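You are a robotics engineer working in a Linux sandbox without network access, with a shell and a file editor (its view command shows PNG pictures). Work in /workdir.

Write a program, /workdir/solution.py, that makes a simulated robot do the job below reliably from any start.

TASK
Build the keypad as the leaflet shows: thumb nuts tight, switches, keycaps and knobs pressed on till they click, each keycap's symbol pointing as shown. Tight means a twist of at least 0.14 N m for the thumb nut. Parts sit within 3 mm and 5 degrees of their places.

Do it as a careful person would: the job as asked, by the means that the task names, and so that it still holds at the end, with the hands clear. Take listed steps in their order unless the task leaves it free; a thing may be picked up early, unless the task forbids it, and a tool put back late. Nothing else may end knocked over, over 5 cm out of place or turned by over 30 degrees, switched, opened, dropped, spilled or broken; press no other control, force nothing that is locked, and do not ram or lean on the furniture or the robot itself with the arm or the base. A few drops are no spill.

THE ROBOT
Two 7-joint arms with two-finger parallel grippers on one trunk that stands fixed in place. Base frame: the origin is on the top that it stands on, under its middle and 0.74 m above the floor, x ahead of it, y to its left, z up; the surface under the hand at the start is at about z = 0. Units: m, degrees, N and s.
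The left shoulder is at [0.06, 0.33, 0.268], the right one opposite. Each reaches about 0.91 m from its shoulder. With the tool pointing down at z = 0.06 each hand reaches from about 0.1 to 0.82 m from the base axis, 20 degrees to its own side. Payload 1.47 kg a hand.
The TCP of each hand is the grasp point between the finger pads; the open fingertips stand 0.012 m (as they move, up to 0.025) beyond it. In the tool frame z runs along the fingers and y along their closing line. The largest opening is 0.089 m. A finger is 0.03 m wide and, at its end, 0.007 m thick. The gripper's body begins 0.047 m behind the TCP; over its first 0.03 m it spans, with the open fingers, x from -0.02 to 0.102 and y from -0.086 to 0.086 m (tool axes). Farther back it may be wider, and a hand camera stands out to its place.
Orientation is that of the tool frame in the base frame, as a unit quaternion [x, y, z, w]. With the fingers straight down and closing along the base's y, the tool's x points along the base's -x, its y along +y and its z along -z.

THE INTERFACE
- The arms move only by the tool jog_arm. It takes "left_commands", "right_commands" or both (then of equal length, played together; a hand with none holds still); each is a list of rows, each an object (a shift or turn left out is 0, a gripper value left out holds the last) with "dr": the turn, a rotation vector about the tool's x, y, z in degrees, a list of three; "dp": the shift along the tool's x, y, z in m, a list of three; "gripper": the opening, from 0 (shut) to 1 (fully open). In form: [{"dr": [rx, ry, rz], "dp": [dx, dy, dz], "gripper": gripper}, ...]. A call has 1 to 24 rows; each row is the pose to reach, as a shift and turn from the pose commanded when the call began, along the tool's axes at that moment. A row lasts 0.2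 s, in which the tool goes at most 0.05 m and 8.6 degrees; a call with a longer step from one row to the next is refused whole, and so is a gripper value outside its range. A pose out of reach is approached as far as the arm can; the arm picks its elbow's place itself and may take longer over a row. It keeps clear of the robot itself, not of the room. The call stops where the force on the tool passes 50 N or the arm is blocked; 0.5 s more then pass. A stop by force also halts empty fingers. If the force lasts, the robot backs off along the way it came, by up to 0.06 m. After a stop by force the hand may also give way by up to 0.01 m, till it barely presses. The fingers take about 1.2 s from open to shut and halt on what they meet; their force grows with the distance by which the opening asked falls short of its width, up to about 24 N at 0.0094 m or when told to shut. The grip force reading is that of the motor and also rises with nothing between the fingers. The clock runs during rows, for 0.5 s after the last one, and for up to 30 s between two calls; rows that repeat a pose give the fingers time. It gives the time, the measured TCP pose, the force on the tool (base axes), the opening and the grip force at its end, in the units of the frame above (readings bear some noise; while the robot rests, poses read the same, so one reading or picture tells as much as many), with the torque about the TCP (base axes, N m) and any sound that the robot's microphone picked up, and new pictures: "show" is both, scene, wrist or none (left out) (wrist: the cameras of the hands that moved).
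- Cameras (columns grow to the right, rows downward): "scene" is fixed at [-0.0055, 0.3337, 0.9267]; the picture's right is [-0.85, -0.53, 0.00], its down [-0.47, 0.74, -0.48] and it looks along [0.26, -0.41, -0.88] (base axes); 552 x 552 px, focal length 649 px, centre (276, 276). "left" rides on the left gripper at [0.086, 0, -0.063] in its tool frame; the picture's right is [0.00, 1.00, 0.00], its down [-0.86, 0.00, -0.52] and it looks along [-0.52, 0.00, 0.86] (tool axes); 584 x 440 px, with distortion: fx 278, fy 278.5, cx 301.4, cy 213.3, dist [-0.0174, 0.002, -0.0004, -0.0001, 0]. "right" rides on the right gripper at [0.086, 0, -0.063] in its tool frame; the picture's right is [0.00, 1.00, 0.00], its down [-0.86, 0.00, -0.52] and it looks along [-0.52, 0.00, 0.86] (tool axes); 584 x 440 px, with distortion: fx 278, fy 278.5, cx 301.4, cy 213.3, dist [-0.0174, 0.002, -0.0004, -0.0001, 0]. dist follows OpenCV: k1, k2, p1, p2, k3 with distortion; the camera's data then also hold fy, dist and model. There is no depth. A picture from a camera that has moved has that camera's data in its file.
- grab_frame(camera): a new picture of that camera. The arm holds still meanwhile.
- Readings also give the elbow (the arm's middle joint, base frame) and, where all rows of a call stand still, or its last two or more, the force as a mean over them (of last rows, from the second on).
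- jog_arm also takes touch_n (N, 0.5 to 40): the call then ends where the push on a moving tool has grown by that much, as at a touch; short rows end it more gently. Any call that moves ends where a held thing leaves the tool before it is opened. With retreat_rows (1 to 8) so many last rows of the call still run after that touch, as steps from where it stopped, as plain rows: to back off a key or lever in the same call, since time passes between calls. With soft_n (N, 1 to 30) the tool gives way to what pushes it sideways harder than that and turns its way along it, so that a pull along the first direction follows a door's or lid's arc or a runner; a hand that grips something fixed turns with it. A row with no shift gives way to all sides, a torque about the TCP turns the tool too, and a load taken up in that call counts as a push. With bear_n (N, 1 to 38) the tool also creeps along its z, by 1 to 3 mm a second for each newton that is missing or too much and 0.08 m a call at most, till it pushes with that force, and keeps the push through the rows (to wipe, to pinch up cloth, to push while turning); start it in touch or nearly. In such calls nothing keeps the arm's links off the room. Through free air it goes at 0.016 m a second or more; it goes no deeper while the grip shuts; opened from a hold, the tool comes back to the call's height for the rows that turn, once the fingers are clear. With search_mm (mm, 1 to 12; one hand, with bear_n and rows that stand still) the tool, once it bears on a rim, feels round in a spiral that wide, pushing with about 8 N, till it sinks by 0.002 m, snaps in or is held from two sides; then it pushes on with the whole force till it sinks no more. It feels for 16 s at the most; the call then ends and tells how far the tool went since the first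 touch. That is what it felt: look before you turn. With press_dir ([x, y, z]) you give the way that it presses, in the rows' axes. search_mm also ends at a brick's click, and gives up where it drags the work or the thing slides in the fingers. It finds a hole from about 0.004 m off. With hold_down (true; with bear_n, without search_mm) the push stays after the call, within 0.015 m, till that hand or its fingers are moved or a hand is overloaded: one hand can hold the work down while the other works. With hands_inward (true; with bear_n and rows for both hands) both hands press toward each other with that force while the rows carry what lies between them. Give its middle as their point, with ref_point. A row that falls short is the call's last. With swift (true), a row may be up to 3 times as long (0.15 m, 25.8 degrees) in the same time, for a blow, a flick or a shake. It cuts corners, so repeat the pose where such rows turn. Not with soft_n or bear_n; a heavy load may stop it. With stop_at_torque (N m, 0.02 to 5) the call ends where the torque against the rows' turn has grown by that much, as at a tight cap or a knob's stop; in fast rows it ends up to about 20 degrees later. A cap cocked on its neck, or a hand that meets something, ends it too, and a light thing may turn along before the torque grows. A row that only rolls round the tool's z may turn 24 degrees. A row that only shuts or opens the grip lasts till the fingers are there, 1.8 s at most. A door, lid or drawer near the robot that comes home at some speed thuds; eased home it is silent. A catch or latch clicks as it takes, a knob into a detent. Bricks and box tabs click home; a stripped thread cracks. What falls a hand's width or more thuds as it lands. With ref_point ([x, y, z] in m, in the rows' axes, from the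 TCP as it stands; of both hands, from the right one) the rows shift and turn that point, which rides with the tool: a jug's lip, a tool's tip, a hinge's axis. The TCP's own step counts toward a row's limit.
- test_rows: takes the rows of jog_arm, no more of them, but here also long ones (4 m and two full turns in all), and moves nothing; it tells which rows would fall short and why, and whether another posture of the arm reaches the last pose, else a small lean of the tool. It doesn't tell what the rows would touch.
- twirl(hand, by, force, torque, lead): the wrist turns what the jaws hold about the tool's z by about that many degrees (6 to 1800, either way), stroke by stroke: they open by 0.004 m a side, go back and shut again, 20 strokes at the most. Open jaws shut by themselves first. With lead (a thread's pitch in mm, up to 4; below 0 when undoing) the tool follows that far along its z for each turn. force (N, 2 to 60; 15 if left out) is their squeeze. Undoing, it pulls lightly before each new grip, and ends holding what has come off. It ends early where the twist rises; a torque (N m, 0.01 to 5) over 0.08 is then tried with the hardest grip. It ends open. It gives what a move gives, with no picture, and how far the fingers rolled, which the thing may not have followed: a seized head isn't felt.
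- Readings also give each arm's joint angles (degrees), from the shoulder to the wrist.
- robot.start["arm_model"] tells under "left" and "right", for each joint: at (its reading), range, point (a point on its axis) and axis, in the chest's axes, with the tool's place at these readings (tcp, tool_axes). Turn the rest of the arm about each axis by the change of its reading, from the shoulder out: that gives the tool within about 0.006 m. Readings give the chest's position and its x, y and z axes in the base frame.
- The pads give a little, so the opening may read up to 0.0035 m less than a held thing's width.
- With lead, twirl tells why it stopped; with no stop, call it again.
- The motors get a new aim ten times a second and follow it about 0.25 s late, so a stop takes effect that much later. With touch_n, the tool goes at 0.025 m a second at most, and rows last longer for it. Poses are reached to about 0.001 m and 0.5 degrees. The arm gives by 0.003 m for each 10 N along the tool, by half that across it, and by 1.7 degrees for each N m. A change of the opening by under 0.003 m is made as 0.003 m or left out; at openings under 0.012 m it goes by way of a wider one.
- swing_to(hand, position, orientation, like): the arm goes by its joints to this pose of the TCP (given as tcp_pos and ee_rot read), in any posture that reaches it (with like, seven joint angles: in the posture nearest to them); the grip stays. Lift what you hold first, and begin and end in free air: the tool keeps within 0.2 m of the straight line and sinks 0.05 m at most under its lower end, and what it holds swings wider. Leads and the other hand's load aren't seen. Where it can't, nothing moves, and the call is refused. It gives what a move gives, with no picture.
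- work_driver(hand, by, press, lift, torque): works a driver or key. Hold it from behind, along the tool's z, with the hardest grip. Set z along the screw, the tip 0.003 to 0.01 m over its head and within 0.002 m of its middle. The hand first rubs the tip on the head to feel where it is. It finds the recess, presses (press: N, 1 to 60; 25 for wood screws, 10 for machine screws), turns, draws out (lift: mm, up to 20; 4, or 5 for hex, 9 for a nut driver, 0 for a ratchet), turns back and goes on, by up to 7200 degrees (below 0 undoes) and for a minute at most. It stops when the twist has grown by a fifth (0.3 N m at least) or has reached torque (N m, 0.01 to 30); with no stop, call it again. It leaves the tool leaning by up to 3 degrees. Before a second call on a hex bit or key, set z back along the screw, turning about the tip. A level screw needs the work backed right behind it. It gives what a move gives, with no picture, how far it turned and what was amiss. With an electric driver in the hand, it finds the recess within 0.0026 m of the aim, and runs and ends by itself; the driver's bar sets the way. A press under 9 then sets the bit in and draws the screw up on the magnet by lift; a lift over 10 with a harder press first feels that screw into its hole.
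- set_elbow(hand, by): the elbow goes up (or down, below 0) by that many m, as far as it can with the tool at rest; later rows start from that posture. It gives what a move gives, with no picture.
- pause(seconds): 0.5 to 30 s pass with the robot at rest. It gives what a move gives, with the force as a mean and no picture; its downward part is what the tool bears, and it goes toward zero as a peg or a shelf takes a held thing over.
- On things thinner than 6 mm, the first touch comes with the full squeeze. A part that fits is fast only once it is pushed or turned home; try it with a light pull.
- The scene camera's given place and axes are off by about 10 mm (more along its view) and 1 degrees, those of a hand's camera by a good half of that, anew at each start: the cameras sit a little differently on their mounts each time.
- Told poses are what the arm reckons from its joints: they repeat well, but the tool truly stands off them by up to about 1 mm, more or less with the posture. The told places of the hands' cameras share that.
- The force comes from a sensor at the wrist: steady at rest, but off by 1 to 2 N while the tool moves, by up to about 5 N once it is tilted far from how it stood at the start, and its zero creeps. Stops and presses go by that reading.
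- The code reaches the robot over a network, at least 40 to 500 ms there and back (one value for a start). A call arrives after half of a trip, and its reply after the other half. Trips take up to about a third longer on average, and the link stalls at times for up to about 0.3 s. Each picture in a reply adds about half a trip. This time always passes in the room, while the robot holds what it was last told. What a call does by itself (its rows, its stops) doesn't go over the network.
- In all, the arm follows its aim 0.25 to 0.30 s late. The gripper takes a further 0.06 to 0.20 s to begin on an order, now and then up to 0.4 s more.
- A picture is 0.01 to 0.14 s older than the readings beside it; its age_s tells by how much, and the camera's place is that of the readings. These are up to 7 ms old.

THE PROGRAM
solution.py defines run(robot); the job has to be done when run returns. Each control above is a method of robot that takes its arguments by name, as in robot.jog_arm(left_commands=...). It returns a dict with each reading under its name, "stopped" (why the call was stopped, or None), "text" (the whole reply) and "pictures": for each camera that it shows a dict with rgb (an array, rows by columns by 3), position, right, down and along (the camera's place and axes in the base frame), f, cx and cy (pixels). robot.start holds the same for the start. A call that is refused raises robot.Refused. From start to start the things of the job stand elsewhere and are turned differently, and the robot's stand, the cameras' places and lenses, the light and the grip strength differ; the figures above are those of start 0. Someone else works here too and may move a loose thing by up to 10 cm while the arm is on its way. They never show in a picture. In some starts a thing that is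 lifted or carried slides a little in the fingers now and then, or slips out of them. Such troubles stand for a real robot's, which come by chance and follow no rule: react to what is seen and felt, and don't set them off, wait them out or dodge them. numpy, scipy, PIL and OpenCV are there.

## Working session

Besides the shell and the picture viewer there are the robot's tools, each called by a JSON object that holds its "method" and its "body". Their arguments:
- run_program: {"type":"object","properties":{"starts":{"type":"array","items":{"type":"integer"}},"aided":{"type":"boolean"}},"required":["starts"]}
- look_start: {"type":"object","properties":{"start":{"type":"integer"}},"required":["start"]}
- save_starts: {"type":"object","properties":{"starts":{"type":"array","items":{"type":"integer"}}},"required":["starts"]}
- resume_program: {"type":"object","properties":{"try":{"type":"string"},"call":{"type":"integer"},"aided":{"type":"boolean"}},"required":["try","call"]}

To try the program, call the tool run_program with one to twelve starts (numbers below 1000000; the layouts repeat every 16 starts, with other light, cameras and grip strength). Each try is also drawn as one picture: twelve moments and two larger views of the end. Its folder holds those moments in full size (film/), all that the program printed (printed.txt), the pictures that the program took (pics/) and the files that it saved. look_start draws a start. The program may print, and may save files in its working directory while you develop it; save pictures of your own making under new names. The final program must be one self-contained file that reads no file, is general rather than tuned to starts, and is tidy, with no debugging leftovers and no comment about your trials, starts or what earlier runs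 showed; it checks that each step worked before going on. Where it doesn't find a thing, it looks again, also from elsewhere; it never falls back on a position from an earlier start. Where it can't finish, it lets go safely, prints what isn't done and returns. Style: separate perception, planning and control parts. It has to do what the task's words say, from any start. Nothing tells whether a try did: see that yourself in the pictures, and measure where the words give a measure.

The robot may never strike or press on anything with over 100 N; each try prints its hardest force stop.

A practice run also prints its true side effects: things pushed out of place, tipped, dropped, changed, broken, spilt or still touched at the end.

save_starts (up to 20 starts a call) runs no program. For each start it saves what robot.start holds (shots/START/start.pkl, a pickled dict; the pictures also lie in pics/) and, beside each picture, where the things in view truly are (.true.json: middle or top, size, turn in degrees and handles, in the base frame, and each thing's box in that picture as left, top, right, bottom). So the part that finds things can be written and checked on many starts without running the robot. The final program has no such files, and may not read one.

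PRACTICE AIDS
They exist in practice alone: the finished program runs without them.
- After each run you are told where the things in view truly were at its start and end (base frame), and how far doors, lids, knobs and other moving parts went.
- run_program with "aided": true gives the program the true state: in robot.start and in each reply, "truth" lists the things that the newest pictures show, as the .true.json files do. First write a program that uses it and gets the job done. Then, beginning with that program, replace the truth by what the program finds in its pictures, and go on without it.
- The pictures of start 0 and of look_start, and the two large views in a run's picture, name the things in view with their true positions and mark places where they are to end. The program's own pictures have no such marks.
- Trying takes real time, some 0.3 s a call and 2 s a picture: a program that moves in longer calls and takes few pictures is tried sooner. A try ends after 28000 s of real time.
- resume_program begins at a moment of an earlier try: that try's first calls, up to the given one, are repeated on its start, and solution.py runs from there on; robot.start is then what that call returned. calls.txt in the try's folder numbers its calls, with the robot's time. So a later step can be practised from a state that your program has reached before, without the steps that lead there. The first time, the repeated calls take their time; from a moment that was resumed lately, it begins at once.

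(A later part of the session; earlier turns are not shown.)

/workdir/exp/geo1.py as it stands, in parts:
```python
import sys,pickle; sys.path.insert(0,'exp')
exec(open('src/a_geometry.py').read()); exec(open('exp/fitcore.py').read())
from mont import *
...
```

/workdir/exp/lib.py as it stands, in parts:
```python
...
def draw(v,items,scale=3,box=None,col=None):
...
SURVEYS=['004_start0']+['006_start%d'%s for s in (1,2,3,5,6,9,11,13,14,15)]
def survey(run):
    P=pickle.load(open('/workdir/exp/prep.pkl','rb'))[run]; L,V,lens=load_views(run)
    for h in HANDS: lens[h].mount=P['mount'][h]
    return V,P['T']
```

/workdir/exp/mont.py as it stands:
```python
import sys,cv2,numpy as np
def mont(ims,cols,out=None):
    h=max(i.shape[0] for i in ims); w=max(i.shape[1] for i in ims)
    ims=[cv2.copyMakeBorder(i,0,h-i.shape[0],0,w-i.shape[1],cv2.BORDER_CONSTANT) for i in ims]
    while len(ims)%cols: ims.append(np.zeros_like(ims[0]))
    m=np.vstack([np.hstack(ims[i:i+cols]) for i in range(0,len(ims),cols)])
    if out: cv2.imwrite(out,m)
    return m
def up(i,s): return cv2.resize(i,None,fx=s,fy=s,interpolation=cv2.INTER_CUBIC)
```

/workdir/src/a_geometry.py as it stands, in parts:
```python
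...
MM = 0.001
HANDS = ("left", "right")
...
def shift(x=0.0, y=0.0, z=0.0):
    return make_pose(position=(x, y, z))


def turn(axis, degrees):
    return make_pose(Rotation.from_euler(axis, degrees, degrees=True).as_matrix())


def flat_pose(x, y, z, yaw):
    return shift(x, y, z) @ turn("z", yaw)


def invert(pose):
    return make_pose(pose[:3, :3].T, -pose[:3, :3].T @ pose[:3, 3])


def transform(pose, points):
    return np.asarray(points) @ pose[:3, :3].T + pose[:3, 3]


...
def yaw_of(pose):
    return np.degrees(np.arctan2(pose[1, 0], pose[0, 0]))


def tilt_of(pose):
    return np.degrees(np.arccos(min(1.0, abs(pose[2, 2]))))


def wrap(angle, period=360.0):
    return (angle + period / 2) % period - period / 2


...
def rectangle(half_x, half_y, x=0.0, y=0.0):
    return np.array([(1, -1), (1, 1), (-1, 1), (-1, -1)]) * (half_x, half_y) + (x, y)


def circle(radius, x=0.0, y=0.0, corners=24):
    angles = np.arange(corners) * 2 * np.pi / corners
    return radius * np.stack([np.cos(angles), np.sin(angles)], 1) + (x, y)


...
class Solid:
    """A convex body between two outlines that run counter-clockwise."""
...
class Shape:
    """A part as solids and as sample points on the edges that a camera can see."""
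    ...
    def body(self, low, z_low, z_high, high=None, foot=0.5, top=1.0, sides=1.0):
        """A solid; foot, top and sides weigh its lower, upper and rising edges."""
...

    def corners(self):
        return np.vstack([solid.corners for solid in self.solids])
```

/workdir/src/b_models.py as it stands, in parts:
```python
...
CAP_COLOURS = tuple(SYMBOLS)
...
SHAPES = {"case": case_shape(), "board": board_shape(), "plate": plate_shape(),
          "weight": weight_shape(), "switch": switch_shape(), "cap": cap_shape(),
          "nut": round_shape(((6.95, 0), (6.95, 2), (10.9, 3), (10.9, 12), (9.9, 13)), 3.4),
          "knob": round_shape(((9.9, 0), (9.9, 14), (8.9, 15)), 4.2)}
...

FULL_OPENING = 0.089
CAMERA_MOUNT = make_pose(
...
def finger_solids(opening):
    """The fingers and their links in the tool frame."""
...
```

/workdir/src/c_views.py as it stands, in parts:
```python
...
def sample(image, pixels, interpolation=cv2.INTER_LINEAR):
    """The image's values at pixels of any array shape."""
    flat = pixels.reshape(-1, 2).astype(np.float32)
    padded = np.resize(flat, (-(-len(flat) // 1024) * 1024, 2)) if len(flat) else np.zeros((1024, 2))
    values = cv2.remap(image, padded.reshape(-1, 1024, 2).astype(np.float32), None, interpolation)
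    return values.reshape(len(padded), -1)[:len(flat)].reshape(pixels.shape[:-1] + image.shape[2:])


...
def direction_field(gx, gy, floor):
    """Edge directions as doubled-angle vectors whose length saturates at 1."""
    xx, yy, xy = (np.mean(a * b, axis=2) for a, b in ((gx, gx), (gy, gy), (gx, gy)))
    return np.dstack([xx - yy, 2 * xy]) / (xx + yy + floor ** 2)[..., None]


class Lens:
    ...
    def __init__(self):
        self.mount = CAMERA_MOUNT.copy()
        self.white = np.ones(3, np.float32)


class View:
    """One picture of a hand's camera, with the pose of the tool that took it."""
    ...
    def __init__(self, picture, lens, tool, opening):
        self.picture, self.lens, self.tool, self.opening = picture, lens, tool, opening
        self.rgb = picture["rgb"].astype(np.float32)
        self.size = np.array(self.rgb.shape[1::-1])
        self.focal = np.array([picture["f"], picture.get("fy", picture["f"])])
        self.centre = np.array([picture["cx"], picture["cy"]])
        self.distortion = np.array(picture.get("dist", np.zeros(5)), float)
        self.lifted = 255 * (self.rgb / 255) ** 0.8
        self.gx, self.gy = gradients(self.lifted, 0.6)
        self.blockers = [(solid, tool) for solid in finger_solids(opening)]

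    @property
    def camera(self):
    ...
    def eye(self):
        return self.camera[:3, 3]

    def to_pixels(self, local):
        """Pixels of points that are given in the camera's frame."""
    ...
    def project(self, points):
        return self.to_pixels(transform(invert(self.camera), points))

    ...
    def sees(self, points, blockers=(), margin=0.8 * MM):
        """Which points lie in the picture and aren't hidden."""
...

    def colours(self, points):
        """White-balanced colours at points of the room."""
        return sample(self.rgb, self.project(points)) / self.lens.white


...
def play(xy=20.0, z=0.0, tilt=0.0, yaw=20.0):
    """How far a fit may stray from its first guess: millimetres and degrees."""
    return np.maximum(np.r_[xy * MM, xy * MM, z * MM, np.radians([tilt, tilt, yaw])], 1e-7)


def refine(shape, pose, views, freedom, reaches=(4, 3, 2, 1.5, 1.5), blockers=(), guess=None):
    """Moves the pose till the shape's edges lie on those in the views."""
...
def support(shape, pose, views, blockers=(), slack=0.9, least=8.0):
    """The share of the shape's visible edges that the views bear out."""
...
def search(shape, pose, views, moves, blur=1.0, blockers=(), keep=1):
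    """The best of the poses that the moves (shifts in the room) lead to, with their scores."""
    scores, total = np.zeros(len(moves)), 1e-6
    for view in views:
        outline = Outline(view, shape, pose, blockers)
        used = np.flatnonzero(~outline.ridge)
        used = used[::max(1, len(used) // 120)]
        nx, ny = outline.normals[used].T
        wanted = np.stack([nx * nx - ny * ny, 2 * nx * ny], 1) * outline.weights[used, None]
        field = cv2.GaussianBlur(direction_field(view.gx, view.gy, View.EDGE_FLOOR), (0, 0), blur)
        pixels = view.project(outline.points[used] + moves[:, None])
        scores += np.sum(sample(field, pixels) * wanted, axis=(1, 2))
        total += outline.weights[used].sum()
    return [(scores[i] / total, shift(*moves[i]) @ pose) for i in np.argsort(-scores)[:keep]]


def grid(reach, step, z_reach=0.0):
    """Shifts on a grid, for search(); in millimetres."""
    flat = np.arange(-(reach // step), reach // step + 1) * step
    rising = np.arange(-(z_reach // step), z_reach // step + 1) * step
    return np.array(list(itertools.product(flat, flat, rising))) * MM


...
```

```bash
cd /workdir
python3 - <<'EOF'
s=open('src/a_geometry.py').read()
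s=s.replace('''    def corners(self):
        return np.vstack([solid.corners for solid in self.solids])
''','''    def add(self, other, pose):
        """Takes in another shape that stands upright at a pose in this one's frame."""
        edges = other.edges.copy()
        edges[:, :3] = transform(pose, edges[:, :3])
        edges[:, 3:12] = (edges[:, 3:12].reshape(-1, 3, 3) @ pose[:3, :3].T).reshape(-1, 9)
        self.edges = np.vstack([self.edges, edges])
        for solid in other.solids:
            low, high = (transform(pose, ring) / MM for ring in (solid.low, solid.high))
            self.solids.append(Solid(low[:, :2], low[0, 2], high[:, :2], high[0, 2]))

    @property
    def corners(self):
        return np.vstack([solid.corners for solid in self.solids])

    @property
    def size(self):
        return np.ptp(self.corners, axis=0)

    @property
    def middle(self):
        return shift(z=self.size[2] / 2)
''')
open('src/a_geometry.py','w').write(s)

s=open('src/b_models.py').read()
s=s.replace('''FULL_OPENING = 0.089''','''LARGE = ("case", "weight", "board", "plate")
SMALL = ("nut", "switch", "knob") + CAP_COLOURS
ROUND = ("nut", "knob")

# Colours against the grey mat: log(red / green), log(blue / green), log(brightness).
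BRASS, BLACK = (0.29, -1.0, -0.1), (0.04, -0.02, -0.65)
TINTS = {"mat": (0, 0, 0), "wood": (0.2, -0.49, 0), "case": (-0.17, 0.29, -0.46),
         "board": (-0.7, -0.49, -0.42), "plate": (0.04, -0.07, 0.32), "weight": BRASS,
         "nut": BRASS, "switch": BLACK, "knob": BLACK, "red": (1.05, -0.11, -0.25),
         "green": (-0.78, -0.63, -0.25), "yellow": (0.17, -1.25, 0.05),
         "white": (0.03, -0.05, 0.6), "blue": (-0.4, 0.68, -0.05), "purple": (0.48, 0.74, 0)}

FULL_OPENING = 0.089''')
open('src/b_models.py','w').write(s)

s=open('src/c_views.py').read()
s=s.replace('''        self.blockers = [(solid, tool) for solid in finger_solids(opening)]
''','''        self.blockers = [(solid, tool) for solid in finger_solids(opening)]
        self.fields = {}
''')
s=s.replace('''    def colours(self, points):
        """White-balanced colours at points of the room."""
        return sample(self.rgb, self.project(points)) / self.lens.white
''','''    def clear_pixels(self, blockers=()):
        """A mask of the pixels that neither the hand nor the blockers cover."""
        mask = np.zeros(self.rgb.shape[:2], np.float32)
        mask[3:-30, 3:-3] = 1
        for solid, pose in itertools.chain(self.blockers, blockers):
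            local = transform(invert(self.camera) @ pose, solid.corners)
            if local[:, 2].min() > 5 * MM:
                cv2.fillConvexPoly(mask, cv2.convexHull(self.to_pixels(local).astype(np.int32)), 0)
        return cv2.erode(mask, np.ones((3, 3)))

    def edge_field(self, blur):
        if blur not in self.fields:
            field = direction_field(self.gx, self.gy, self.EDGE_FLOOR)
            self.fields[blur] = cv2.GaussianBlur(field, (0, 0), blur)
        return self.fields[blur]
''')
s=s.replace('''        field = cv2.GaussianBlur(direction_field(view.gx, view.gy, View.EDGE_FLOOR), (0, 0), blur)
''','')
s=s.replace("sample(field, pixels) * wanted","sample(view.edge_field(blur), pixels) * wanted")
s=s.replace("        self.white = np.ones(3, np.float32)\n","        self.grey = np.array([0.0, 0.0, np.log(100)])\n")
open('src/c_views.py','w').write(s)
EOF
cat > src/d_detection.py <<'EOF'


# ==========================================================================
# Perception: finding the parts on the table
# ==========================================================================

CELL = 0.002
MAP_X, MAP_Y = np.arange(-0.12, 0.70, CELL), np.arange(-0.62, 0.62, CELL)
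MAP_POINTS = np.stack(np.meshgrid(MAP_X, MAP_Y), -1)


def to_cells(points):
    return (points[..., :2] - MAP_POINTS[0, 0]) / CELL


def to_tints(rgb):
    logs = np.log(rgb + 3)
    return np.stack([logs[..., 0] - logs[..., 1], logs[..., 2] - logs[..., 1], logs.mean(-1)], -1)


def likeness(tints, name):
    """From 0 to 1, how much the tints are like the colour of that name."""
    tint = np.float32(TINTS[name])
    vivid = np.hypot(*tint[:2])
    spread = np.float32([0.08 + 0.12 * vivid, 0.08 + 0.14 * vivid, min(0.17 + vivid, 0.5)])
    offset = tints - tint
    if not vivid or vivid < 0.1:
        offset[..., 2] *= np.where(offset[..., 2] * tint[2] > 0, 0.3, 1)
    return np.exp(-0.5 * np.sum((offset / spread) ** 2, -1))


def find_grey(views):
    """The mat's tint in one camera: the commonest nearly neutral colour ahead of the robot."""
    points = np.array(list(itertools.product(np.arange(0.1, 0.42, 0.008),
                                             np.arange(-0.3, 0.3, 0.008), [0])))
    tints = np.vstack([to_tints(sample(view.rgb, view.project(points[view.sees(points)])))
                       for view in views])
    grey = np.zeros(3)
    for radius in (0.25, 0.18, 0.12, 0.08, 0.08):
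        grey = np.median(tints[np.linalg.norm(tints[:, :2] - grey[:2], axis=1) < radius], 0)
    return grey


def tint_picture(view):
    """A picture's tints against the mat, with its exposure levelled by the bare table."""
    tints = to_tints(cv2.GaussianBlur(view.rgb, (0, 0), 0.8)) - view.lens.grey.astype(np.float32)
    few = tints[::6, ::6][view.clear_pixels()[::6, ::6] > 0]
    table = np.maximum(*(likeness(few * (1, 1, 0.25), name) for name in ("mat", "wood"))) > 0.5
    if table.sum() > 300:
        tints[..., 2] -= np.median(few[table, 2])
    return tints


def from_above(view, z, blockers=()):
    """A picture's tints laid on the map at a height, and how much each cell counts."""
    points = np.dstack([MAP_POINTS, np.full(MAP_POINTS.shape[:2], z)])
    pixels = view.project(points).astype(np.float32)
    clear = cv2.remap(view.clear_pixels(blockers), pixels, None, cv2.INTER_NEAREST)
    steepness = (view.eye[2] - z) / np.linalg.norm(points - view.eye, axis=-1)
    weight = clear * np.where(steepness > 0.5, steepness ** 3, 0)
    return cv2.remap(tint_picture(view), pixels, None, cv2.INTER_LINEAR), weight.astype(np.float32)


def colour_maps(views, z, names, blockers=()):
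    """For each colour, how much the views agree that it lies in each cell at a height."""
    maps = {name: np.zeros(MAP_POINTS.shape[:2], np.float32) for name in names}
    total = np.zeros(MAP_POINTS.shape[:2], np.float32)
    for view in views:
        tints, weight = from_above(view, z, blockers)
        seen = weight > 0
        for name in names:
            maps[name][seen] += weight[seen] * likeness(tints[seen], name)
        total += weight
    return {name: maps[name] / (total + 0.05) for name in names}, total > 0


def patches(colour_map, size, yaws, count, least):
    """Where the colour fills a rectangle and not its border, as (score, x, y, yaw)."""
    reach = int(np.hypot(*size[:2]) / 2 / CELL) + 7
    offsets = np.stack(np.mgrid[-reach:reach + 1, -reach:reach + 1][::-1], -1) * CELL
    scores = []
    for yaw in yaws:
        outside = np.max(np.abs(offsets @ turn("z", yaw)[:2, :2]) - size[:2] / 2, -1)
        inner, border = outside < -1.5 * MM, (outside > 3 * MM) & (outside < 9 * MM)
        kernel = inner / inner.sum() - 1.2 * border / border.sum()
        scores.append(cv2.filter2D(colour_map, -1, kernel, borderType=cv2.BORDER_CONSTANT))
    best, found = np.max(scores, 0), []
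    while len(found) < count and best.max() > least:
        row, column = np.unravel_index(best.argmax(), best.shape)
        yaw = yaws[np.argmax([score[row, column] for score in scores])]
        found.append((best[row, column], MAP_X[column], MAP_Y[row], yaw))
        cv2.circle(best, (int(column), int(row)), int(0.4 * max(*size[:2], 0.03) / CELL), 0, -1)
    return found


def best_views(views, shape, pose, count):
    """The views that show the most of a shape, and the largest."""
    corners = transform(pose, shape.corners[::3])
    merits = [view.sees(corners).mean() ** 2 / np.linalg.norm(view.eye - pose[:3, 3]) ** 2
              for view in views]
    return [views[i] for i in np.argsort(merits)[::-1][:count] if merits[i] > 0.15 * max(merits)]


def fit_large(shape, pose, views, freedom):
    """Fits a large part from a rough guess, either way round; gives support and pose."""
    fits = []
    for flip in (0, 180):
        fit = refine(shape, pose @ turn("z", flip), views, freedom, (10, 8, 6, 5, 4, 3, 2, 1.5))
        fits.append((support(shape, fit, views), fit))
    return max(fits, key=lambda fit: fit[0])


def stripe_side(pose, views):
    """The case's pose, turned so that the orange stripe is on its front."""
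    def redness(side):
        points = transform(side, np.array(list(itertools.product(
            np.arange(-60, 61, 8), [-31], np.arange(3, 18, 1.0)))) * MM)
        values = [0.0]
        for view in views:
            if transform(invert(side), view.eye)[1] < -0.06 and view.sees(points).mean() > 0.5:
                tints = sample(tint_picture(view), view.project(points)).reshape(-1, 15, 3)
                red = np.median(tints[..., 0], 0)
                values.append(red.max() - TINTS["case"][0])
        return max(values) if len(values) > 1 else 0.55
    print('   red', redness(pose), redness(pose @ turn("z", 180)))
    return max((pose, pose @ turn("z", 180)), key=redness)


def find_large(kind, views, colour_map):
    """The best match for a large part as (support, pose)."""
    shape, fits = SHAPES[kind], [(0.0, None)]
    for score, x, y, yaw in patches(colour_map, shape.size, np.arange(0, 180, 4), 3, 0.1):
        for z in {"case": (0,), "weight": (0,), "board": (0, 0.012, 0.024), "plate": (0.002, 0.014)}[kind]:
            pose = flat_pose(x, y, z, yaw)
            freedom = play(z=1) if kind == "case" else play(z=10, tilt=10)
            fits.append(fit_large(shape, pose, best_views(views, shape, pose, 5), freedom))
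            print('     ', kind, '%.2f' % score, z, '%.2f' % fits[-1][0], fits[-1][1][:3, 3] * 1e3)
    return max(fits, key=lambda fit: fit[0])


def fit_upright(kind, x, y, z, views, reach=4):
    """Fits a small part that stands upright near a place; gives support and pose."""
    shape = SHAPES["cap" if kind in CAP_COLOURS else kind]
    guesses = [search(shape, flat_pose(x, y, z, yaw), views, grid(reach, 1))[0]
               for yaw in ([0] if kind in ROUND else range(0, 90, 15))]
    freedom = play(5, 1, 0, 0 if kind in ROUND else 20)
    pose = refine(shape, max(guesses, key=lambda guess: guess[0])[1], views, freedom, (2, 1.5, 1.5))
    turned = [pose @ turn("z", yaw) for yaw in (range(0, 360, 90) if kind in CAP_COLOURS else [0])]
    return max(((support(SHAPES[kind], pose, views), pose) for pose in turned),
               key=lambda fit: fit[0])
EOF
cat > exp/t2.py <<'EOF'
from lib import *
for run in (SURVEYS if len(sys.argv)<2 else [r for r in SURVEYS if r.split('start')[1] in sys.argv[1:]]):
    V,T=survey(run); t0=time.process_time()
    for h in HANDS:
        W=[v for v in V if v.hand==h]; W[0].lens.grey=find_grey(W)
    maps,seen=colour_maps(V,0.010,SMALL+('weight','board')); m2,_=colour_maps(V,0.018,('case','plate')); maps.update(m2)
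    print(run,'maps',time.process_time()-t0)
    for k in LARGE:
        s,p=find_large(k,V,maps[k]); t=[t for t in T if t['kind']==k][0]
        if p is None: print(k,'none'); continue
        if k=='case': p=stripe_side(p,V)
        c=(p@SHAPES[k].middle)[:3,3]
        print('  ',k,'%.2f'%s,(c-t['centre'])*1e3,'yaw %.1f'%wrap(yaw_of(p)-t['yaw']),'tilt %.1f'%tilt_of(p),t['tilt'])
    print('large',time.process_time()-t0)
EOF
cd exp && python3 t2.py 0 6 11
```

```text
004_start0 maps 2.352836887
      case 0.62 0 0.73 [280.86 -69.95   0.2 ]
      case 0.30 0 0.26 [ 289.1  -149.28   -0.93]
      case 0.28 0 0.28 [271.86  10.95  -0.73]
   red 0.55 0.13755316
   case 0.73 [ 0.86  0.05 -0.2 ] yaw -0.0 tilt 0.0 0
      weight 0.26 0 0.19 [197.24 605.21  -2.1 ]
      weight 0.25 0 0.58 [104.19 214.14   3.86]
      weight 0.21 0 0.43 [194.14 489.02  -7.46]
   weight 0.58 [ 2.22 -2.65  2.76] yaw -0.1 tilt 3.1 0
      board 0.65 0 0.19 [ 424.23 -162.89    1.38]
      board 0.65 0.012 0.70 [ 421.88 -162.48   15.57]
      board 0.65 0.024 0.22 [ 421.55 -162.78   22.68]
      board 0.37 0 0.18 [ 411.87 -234.4     2.66]
      board 0.37 0.012 0.36 [ 409.15 -236.54   15.71]
      board 0.37 0.024 0.18 [ 409.17 -237.04   24.32]
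      board 0.36 0 0.16 [323.57 399.15   4.4 ]
      board 0.36 0.012 0.19 [323.17 398.77  15.94]
      board 0.36 0.024 0.16 [323.42 403.19  22.76]
   board 0.70 [ 0.86 -0.4  -2.33] yaw 0.0 tilt 0.5 0
      plate 0.38 0.002 0.15 [520.89  50.49   2.27]
      plate 0.38 0.014 0.17 [519.8   49.88  12.78]
      plate 0.38 0.002 0.29 [ 629.25 -545.18  -28.34]
      plate 0.38 0.014 0.30 [ 604.38 -520.9    10.88]
      plate 0.34 0.002 0.25 [ 616.04 -287.45   -0.52]
      plate 0.34 0.014 0.22 [ 612.61 -286.92   11.24]
   plate 0.30 [ 164.49 -357.75   -3.63] yaw -94.9 tilt 7.0 0
large 11.68346045
006_start6 maps 2.2634266390000004
      case 0.82 0 0.77 [283.42  48.98  -0.32]
      case 0.40 0 0.29 [282.32 -30.56   0.21]
      case 0.38 0 0.31 [284.45 129.88  -0.09]
   red 0.5472074 0.13719702
   case 0.77 [ 0.42 -0.02 -0.72] yaw 0.2 tilt 0.0 0
      weight 0.68 0 0.73 [153.42 232.22   2.42]
      weight 0.33 0 0.39 [178.2  213.64   0.68]
      weight 0.33 0 0.40 [128.39 250.82   3.19]
   weight 0.73 [1.38 0.23 1.32] yaw -179.3 tilt 0.7 0
      board 0.47 0 0.26 [477.84  17.97   2.93]
      board 0.47 0.012 0.31 [483.9   17.74  13.93]
      board 0.47 0.024 0.32 [482.99  17.92  17.26]
      board 0.39 0 0.15 [323.85 499.76   2.65]
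      board 0.39 0.012 0.16 [323.35 500.46  15.5 ]
      board 0.39 0.024 0.16 [323.78 500.12  26.87]
      board 0.27 0 0.17 [487.39 -54.8   -3.  ]
      board 0.27 0.012 0.21 [485.98 -58.08  12.98]
      board 0.27 0.024 0.24 [484.98 -56.83  20.49]
   board 0.32 [-0.54  0.85  7.35] yaw 0.6 tilt 3.4 20
      plate 0.60 0.002 0.57 [432.18 -33.77  12.33]
      plate 0.60 0.014 0.59 [432.36 -33.73  12.84]
      plate 0.47 0.002 0.19 [537.56 213.94   6.69]
      plate 0.47 0.014 0.20 [536.02 215.24  14.81]
      plate 0.46 0.002 0.24 [606.6  258.35   1.93]
      plate 0.46 0.014 0.26 [606.11 258.34  13.16]
   plate 0.59 [ 0.4   0.28 -1.66] yaw 0.1 tilt 1.7 0
large 10.937161760999999
006_start11 maps 2.262590906
      case 0.75 0 0.84 [314.56 -74.03  -0.34]
      case 0.35 0 0.30 [ 315.74 -155.37   -0.81]
      case 0.35 0 0.31 [313.34   7.07  -0.09]
   red 0.15286963 0.6326177
   case 0.84 [-0.44 -0.03 -0.74] yaw -0.1 tilt 0.0 0
      weight 0.35 0 0.46 [378.26 158.65   0.13]
      weight 0.23 0 0.44 [376.33 179.15   4.89]
      weight 0.18 0 0.26 [376.59 124.21  -0.82]
   weight 0.46 [ -0.84 -18.53  -0.98] yaw -179.5 tilt 3.0 0
      board 0.57 0 0.81 [383.81 201.69   9.01]
      board 0.57 0.012 0.81 [383.81 201.69   9.01]
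      board 0.57 0.024 0.49 [383.66 201.7   14.52]
      board 0.37 0 0.16 [322.83 395.67   6.69]
      board 0.37 0.012 0.16 [323.29 399.62  13.34]
      board 0.37 0.024 0.17 [324.05 401.04  24.24]
      board 0.30 0 0.26 [453.98 193.84   4.25]
      board 0.30 0.012 0.27 [462.14 192.45   8.42]
      board 0.30 0.024 0.16 [458.98 192.88  21.03]
   board 0.81 [-1.13  0.62 -0.89] yaw 0.3 tilt 0.6 0
      plate 0.50 0.002 0.86 [ 435.14 -154.97   13.21]
      plate 0.50 0.014 0.82 [ 435.29 -154.96   13.28]
      plate 0.42 0.002 0.15 [530.86 116.    10.87]
      plate 0.42 0.014 0.18 [528.58 115.69  21.37]
      plate 0.39 0.002 0.19 [677.28 109.64  -4.81]
      plate 0.39 0.014 0.20 [682.59 113.12   6.24]
   plate 0.86 [ 0.13  0.04 -1.29] yaw -0.1 tilt 0.6 0
large 10.858351557999999
```

```bash
cd /workdir && python3 - <<'EOF'
s=open('src/d_detection.py').read()
a=s.index('def fit_large'); b=s.index('def stripe_side')
s=s[:a]+'''def silhouette(view, name):
    """A view that shows nothing but where one colour lies."""
    mask = 255 * np.minimum(3 * likeness(tint_picture(view), name), 1)
    return View(dict(view.picture, rgb=mask[..., None].repeat(3, 2)), view.lens, view.tool,
                view.opening)


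'''+s[b:]
a=s.index('def find_large'); b=s.index('def fit_upright')
s=s[:a]+'''def find_large(kind, views, colour_map, blockers=(), shape=None):
    """The best match for a large part, lying flat or not, as (support, pose)."""
    shape, fits = shape or SHAPES[kind], [(0.0, None)]
    slab = Shape(4)
    slab.body(rectangle(*SHAPES[kind].size[:2] / 2 / MM), 0, 2, foot=0, sides=0)
    for _, x, y, yaw in patches(colour_map, SHAPES[kind].size, np.arange(0, 180, 4), 3, 0.1):
        flat = flat_pose(x, y, 0, yaw)
        near = best_views(views, shape, flat, 6)
        guesses = [(flat, play(z=0.3), 0.08)]
        if kind != "case":
            raised = refine(slab, flat @ shift(z=0.012), [silhouette(view, kind) for view in near],
                            play(z=20, tilt=20), (14, 12, 10, 8, 6, 4, 3), blockers)
            guesses.append((raised @ shift(z=0.002 - shape.solids[0].high[0, 2]),
                            play(z=5, tilt=5), 0))
        for (pose, freedom, bonus), flip in itertools.product(guesses, (0, 180)):
            pose = refine(shape, pose @ turn("z", flip), near, freedom, (6, 5, 4, 3, 2, 1.5, 1.5),
                          blockers)
            fits.append((support(shape, pose, near, blockers) * (1 + bonus), pose))
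        if max(fit[0] for fit in fits) > 0.65:
            break
    return max(fits, key=lambda fit: fit[0])


'''+s[b:]
s=s.replace('''    print('   red', redness(pose), redness(pose @ turn("z", 180)))\n''','')
s=s.replace("return max(values) if len(values) > 1 else 0.55","return max(values) if len(values) > 1 else 0.3")
s=s.replace('''    tints = to_tints(cv2.GaussianBlur(view.rgb, (0, 0), 0.8)) - view.lens.grey.astype(np.float32)
    few = tints[::6, ::6][view.clear_pixels()[::6, ::6] > 0]
    table = np.maximum(*(likeness(few * (1, 1, 0.25), name) for name in ("mat", "wood"))) > 0.5
    if table.sum() > 300:
        tints[..., 2] -= np.median(few[table, 2])
    return tints''','''    if view.tints is None:
        tints = to_tints(cv2.GaussianBlur(view.rgb, (0, 0), 0.8)) - np.float32(view.lens.grey)
        few = tints[::6, ::6][view.clear_pixels()[::6, ::6] > 0]
        table = np.maximum(*(likeness(few * (1, 1, 0.25), name) for name in ("mat", "wood"))) > 0.5
        tints[..., 2] -= np.median(few[table, 2]) if table.sum() > 300 else 0
        view.tints = tints
    return view.tints''')
open('src/d_detection.py','w').write(s)
s=open('src/c_views.py').read()
s=s.replace("        self.fields = {}\n","        self.fields, self.tints = {}, None\n")
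open('src/c_views.py','w').write(s)
EOF
cat > exp/t2.py <<'EOF'
from lib import *
for run in (SURVEYS if len(sys.argv)<2 else [r for r in SURVEYS if r.split('start')[1] in sys.argv[1:]]):
    V,T=survey(run); t0=time.process_time()
    for h in HANDS:
        W=[v for v in V if v.hand==h]; W[0].lens.grey=find_grey(W)
    B=[]; out=run
    for k,z in (('board',0.012),('plate',0.016),('case',0.02),('weight',0.008)):
        maps,_=colour_maps(V,z,[k],B)
        s,p=find_large(k,V,maps[k],B); t=[t for t in T if t['kind']==k][0]
        if p is None: print(k,'none'); continue
        if k=='case': p=stripe_side(p,V)
        if s>0.45: B+=[(so,p) for so in SHAPES[k].solids]
        c=(p@SHAPES[k].middle)[:3,3]
        out+=f" | {k} {s:.2f} {np.round((c-t['centre'])*1e3,1)} {wrap(yaw_of(p)-t['yaw'],180 if k=='weight' else 360):.1f} {tilt_of(p):.1f}/{t['tilt']}"
    print(out,'%.1f'%(time.process_time()-t0))
EOF
cd exp && (python3 t2.py 0 1 2 3 5 6 > /tmp/a.txt & python3 t2.py 9 11 13 14 15 > /tmp/b.txt; wait; cat /tmp/a.txt /tmp/b.txt)
```

```text
004_start0 | board 0.67 [ 0.9 -0.4 -2.3] 0.0 0.5/0 | plate 0.31 [ 172.7 -353.8   -3.3] -89.4 5.5/0 | case 0.79 [ 0.8 -0.1 -0.3] -0.0 0.0/0 | weight 0.69 [ 0.7 -0.  -0.4] 0.2 0.0/0 8.3
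006_start1 | board 0.73 [-0.4 -0.4 -2.2] -0.1 0.0/0 | plate 0.73 [ 0.  -0.8 -0.9] -0.1 1.1/0 | case 0.70 [-0.2 -0.2 -1.3] 0.2 0.0/0 | weight 0.75 [ 0.4 -0.9 -1. ] -0.5 0.0/0 7.2
006_start2 | board 0.79 [ 1.1 -0.5 -0.5] -0.2 5.1/5 | plate 0.80 [ 0.8 -1.3 -1.3] -0.8 1.0/0 | case 0.90 [ 0.6  0.6 -0.2] -0.3 0.0/0 | weight 0.74 [ 0.1  0.1 -1.2] -0.6 0.0/0 7.5
006_start3 | board 0.76 [0.5 0.9 0.2] 0.3 7.6/7 | plate 0.65 [ 1.8  0.1 -0.4] 0.1 8.0/0 | case 0.88 [0.1 0.3 0.9] 0.5 0.0/0 | weight 0.87 [-0.3  0.3 -0. ] 0.3 0.0/0 8.7
006_start5 | board 0.73 [-0.7  0.2 -0.1] -0.0 6.1/6 | plate 0.69 [0.6 0.9 0.6] 0.4 4.3/0 | case 0.82 [ 0.3 -0.5 -0.8] -0.3 0.0/0 | weight 0.71 [ 0.  -0.4  0.3] 0.7 3.0/0 7.4
006_start6 | board 0.59 [ 0.3  0.6 -2.3] 0.3 18.5/20 | plate 0.79 [ 0.7  0.1 -0.7] 0.1 1.4/0 | case 0.84 [ 0.4 -0.1 -0.7] 0.2 0.0/0 | weight 0.81 [1.5 0.1 1.1] 0.5 0.0/0 8.8
006_start9 | board 0.57 [ 0.2 -1.1 -1.8] 0.4 7.6/7 | plate 0.60 [-0.5  0.1  1.7] 0.2 0.3/0 | case 0.41 [-0.1 -1.6 -0.5] -0.2 0.0/0 | weight 0.62 [-1.2 -1.8 -1.4] 0.4 0.0/0 11.2
006_start11 | board 0.76 [-1.   0.6 -1.3] 0.3 0.5/0 | plate 0.68 [ 0.6 -0.  -0.8] -0.1 3.9/0 | case 0.89 [-0.4  0.2 -0.5] -0.1 0.0/0 | weight 0.79 [-1.   1.2 -1.3] 0.7 0.0/0 7.6
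006_start13 | board 0.82 [ 1.  -0.4  0.1] -0.2 8.6/9 | plate 0.87 [0.1 0.2 0.2] 0.2 0.4/0 | case 0.85 [ 0.6  0.1 -0.1] -0.0 0.0/0 | weight 0.81 [ 0.5  0.4 -0.5] 0.4 0.0/0 7.5
006_start14 | board 0.76 [ 0.5  0.5 -1.5] 0.1 2.4/2 | plate 0.75 [-0.2  0.2 -1.8] 0.2 0.0/0 | case 0.92 [ 0.2  0.5 -0.2] 0.4 0.0/0 | weight 0.80 [ 0.6 -0.2 -0.5] -0.0 0.0/0 7.4
006_start15 | board 0.63 [ 0.2  0.5 -0.4] 0.4 18.2/18 | plate 0.73 [ 0.1 -0.2  0. ] -0.1 0.3/0 | case 0.83 [-0.2 -0.   0.1] 0.2 0.0/0 | weight 0.74 [-0.3  0.5 -0.2] -0.4 0.0/0 8.7
```

```bash
cd /workdir && cat > exp/t3.py <<'EOF'
from lib import *
run=[r for r in SURVEYS if r.split('start')[1]==sys.argv[1]][0]; k=sys.argv[2]
V,T=survey(run)
for h in HANDS:
    W=[v for v in V if v.hand==h]; W[0].lens.grey=find_grey(W)
maps,_=colour_maps(V,0.016,[k]); s,p=find_large(k,V,maps[k])
N=best_views(V,SHAPES[k],p,6); 
for v in N:
    q=refine(SHAPES[k],p,[v],play(5,0,0,5)); print(v.hand,'%.2f %.2f'%(support(SHAPES[k],p,[v]),support(SHAPES[k],q,[v])),(q[:3,3]-p[:3,3])*1e3,wrap(yaw_of(q)-yaw_of(p)))
mont([draw(v,[(SHAPES[k],p)],2,(600,440)) for v in N],3,'/workdir/v/a.png')
EOF
cd exp && python3 t3.py 9 case
```

```text
left 0.84 0.83 [-0.12 -0.17 -0.  ] 0.14825550970812174
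left 0.22 0.85 [ 2.37 -0.64  0.  ] 0.18912682323917807
left 0.24 0.89 [ 1.58  0.1  -0.  ] -0.008372313164159095
left 0.24 0.81 [-1.38  0.23  0.  ] 0.2160088747084501
right 0.31 0.89 [-0.83  3.57  0.  ] -0.2867078441909712
right 0.54 0.85 [0.47 3.31 0.  ] -0.27232310782972036
```

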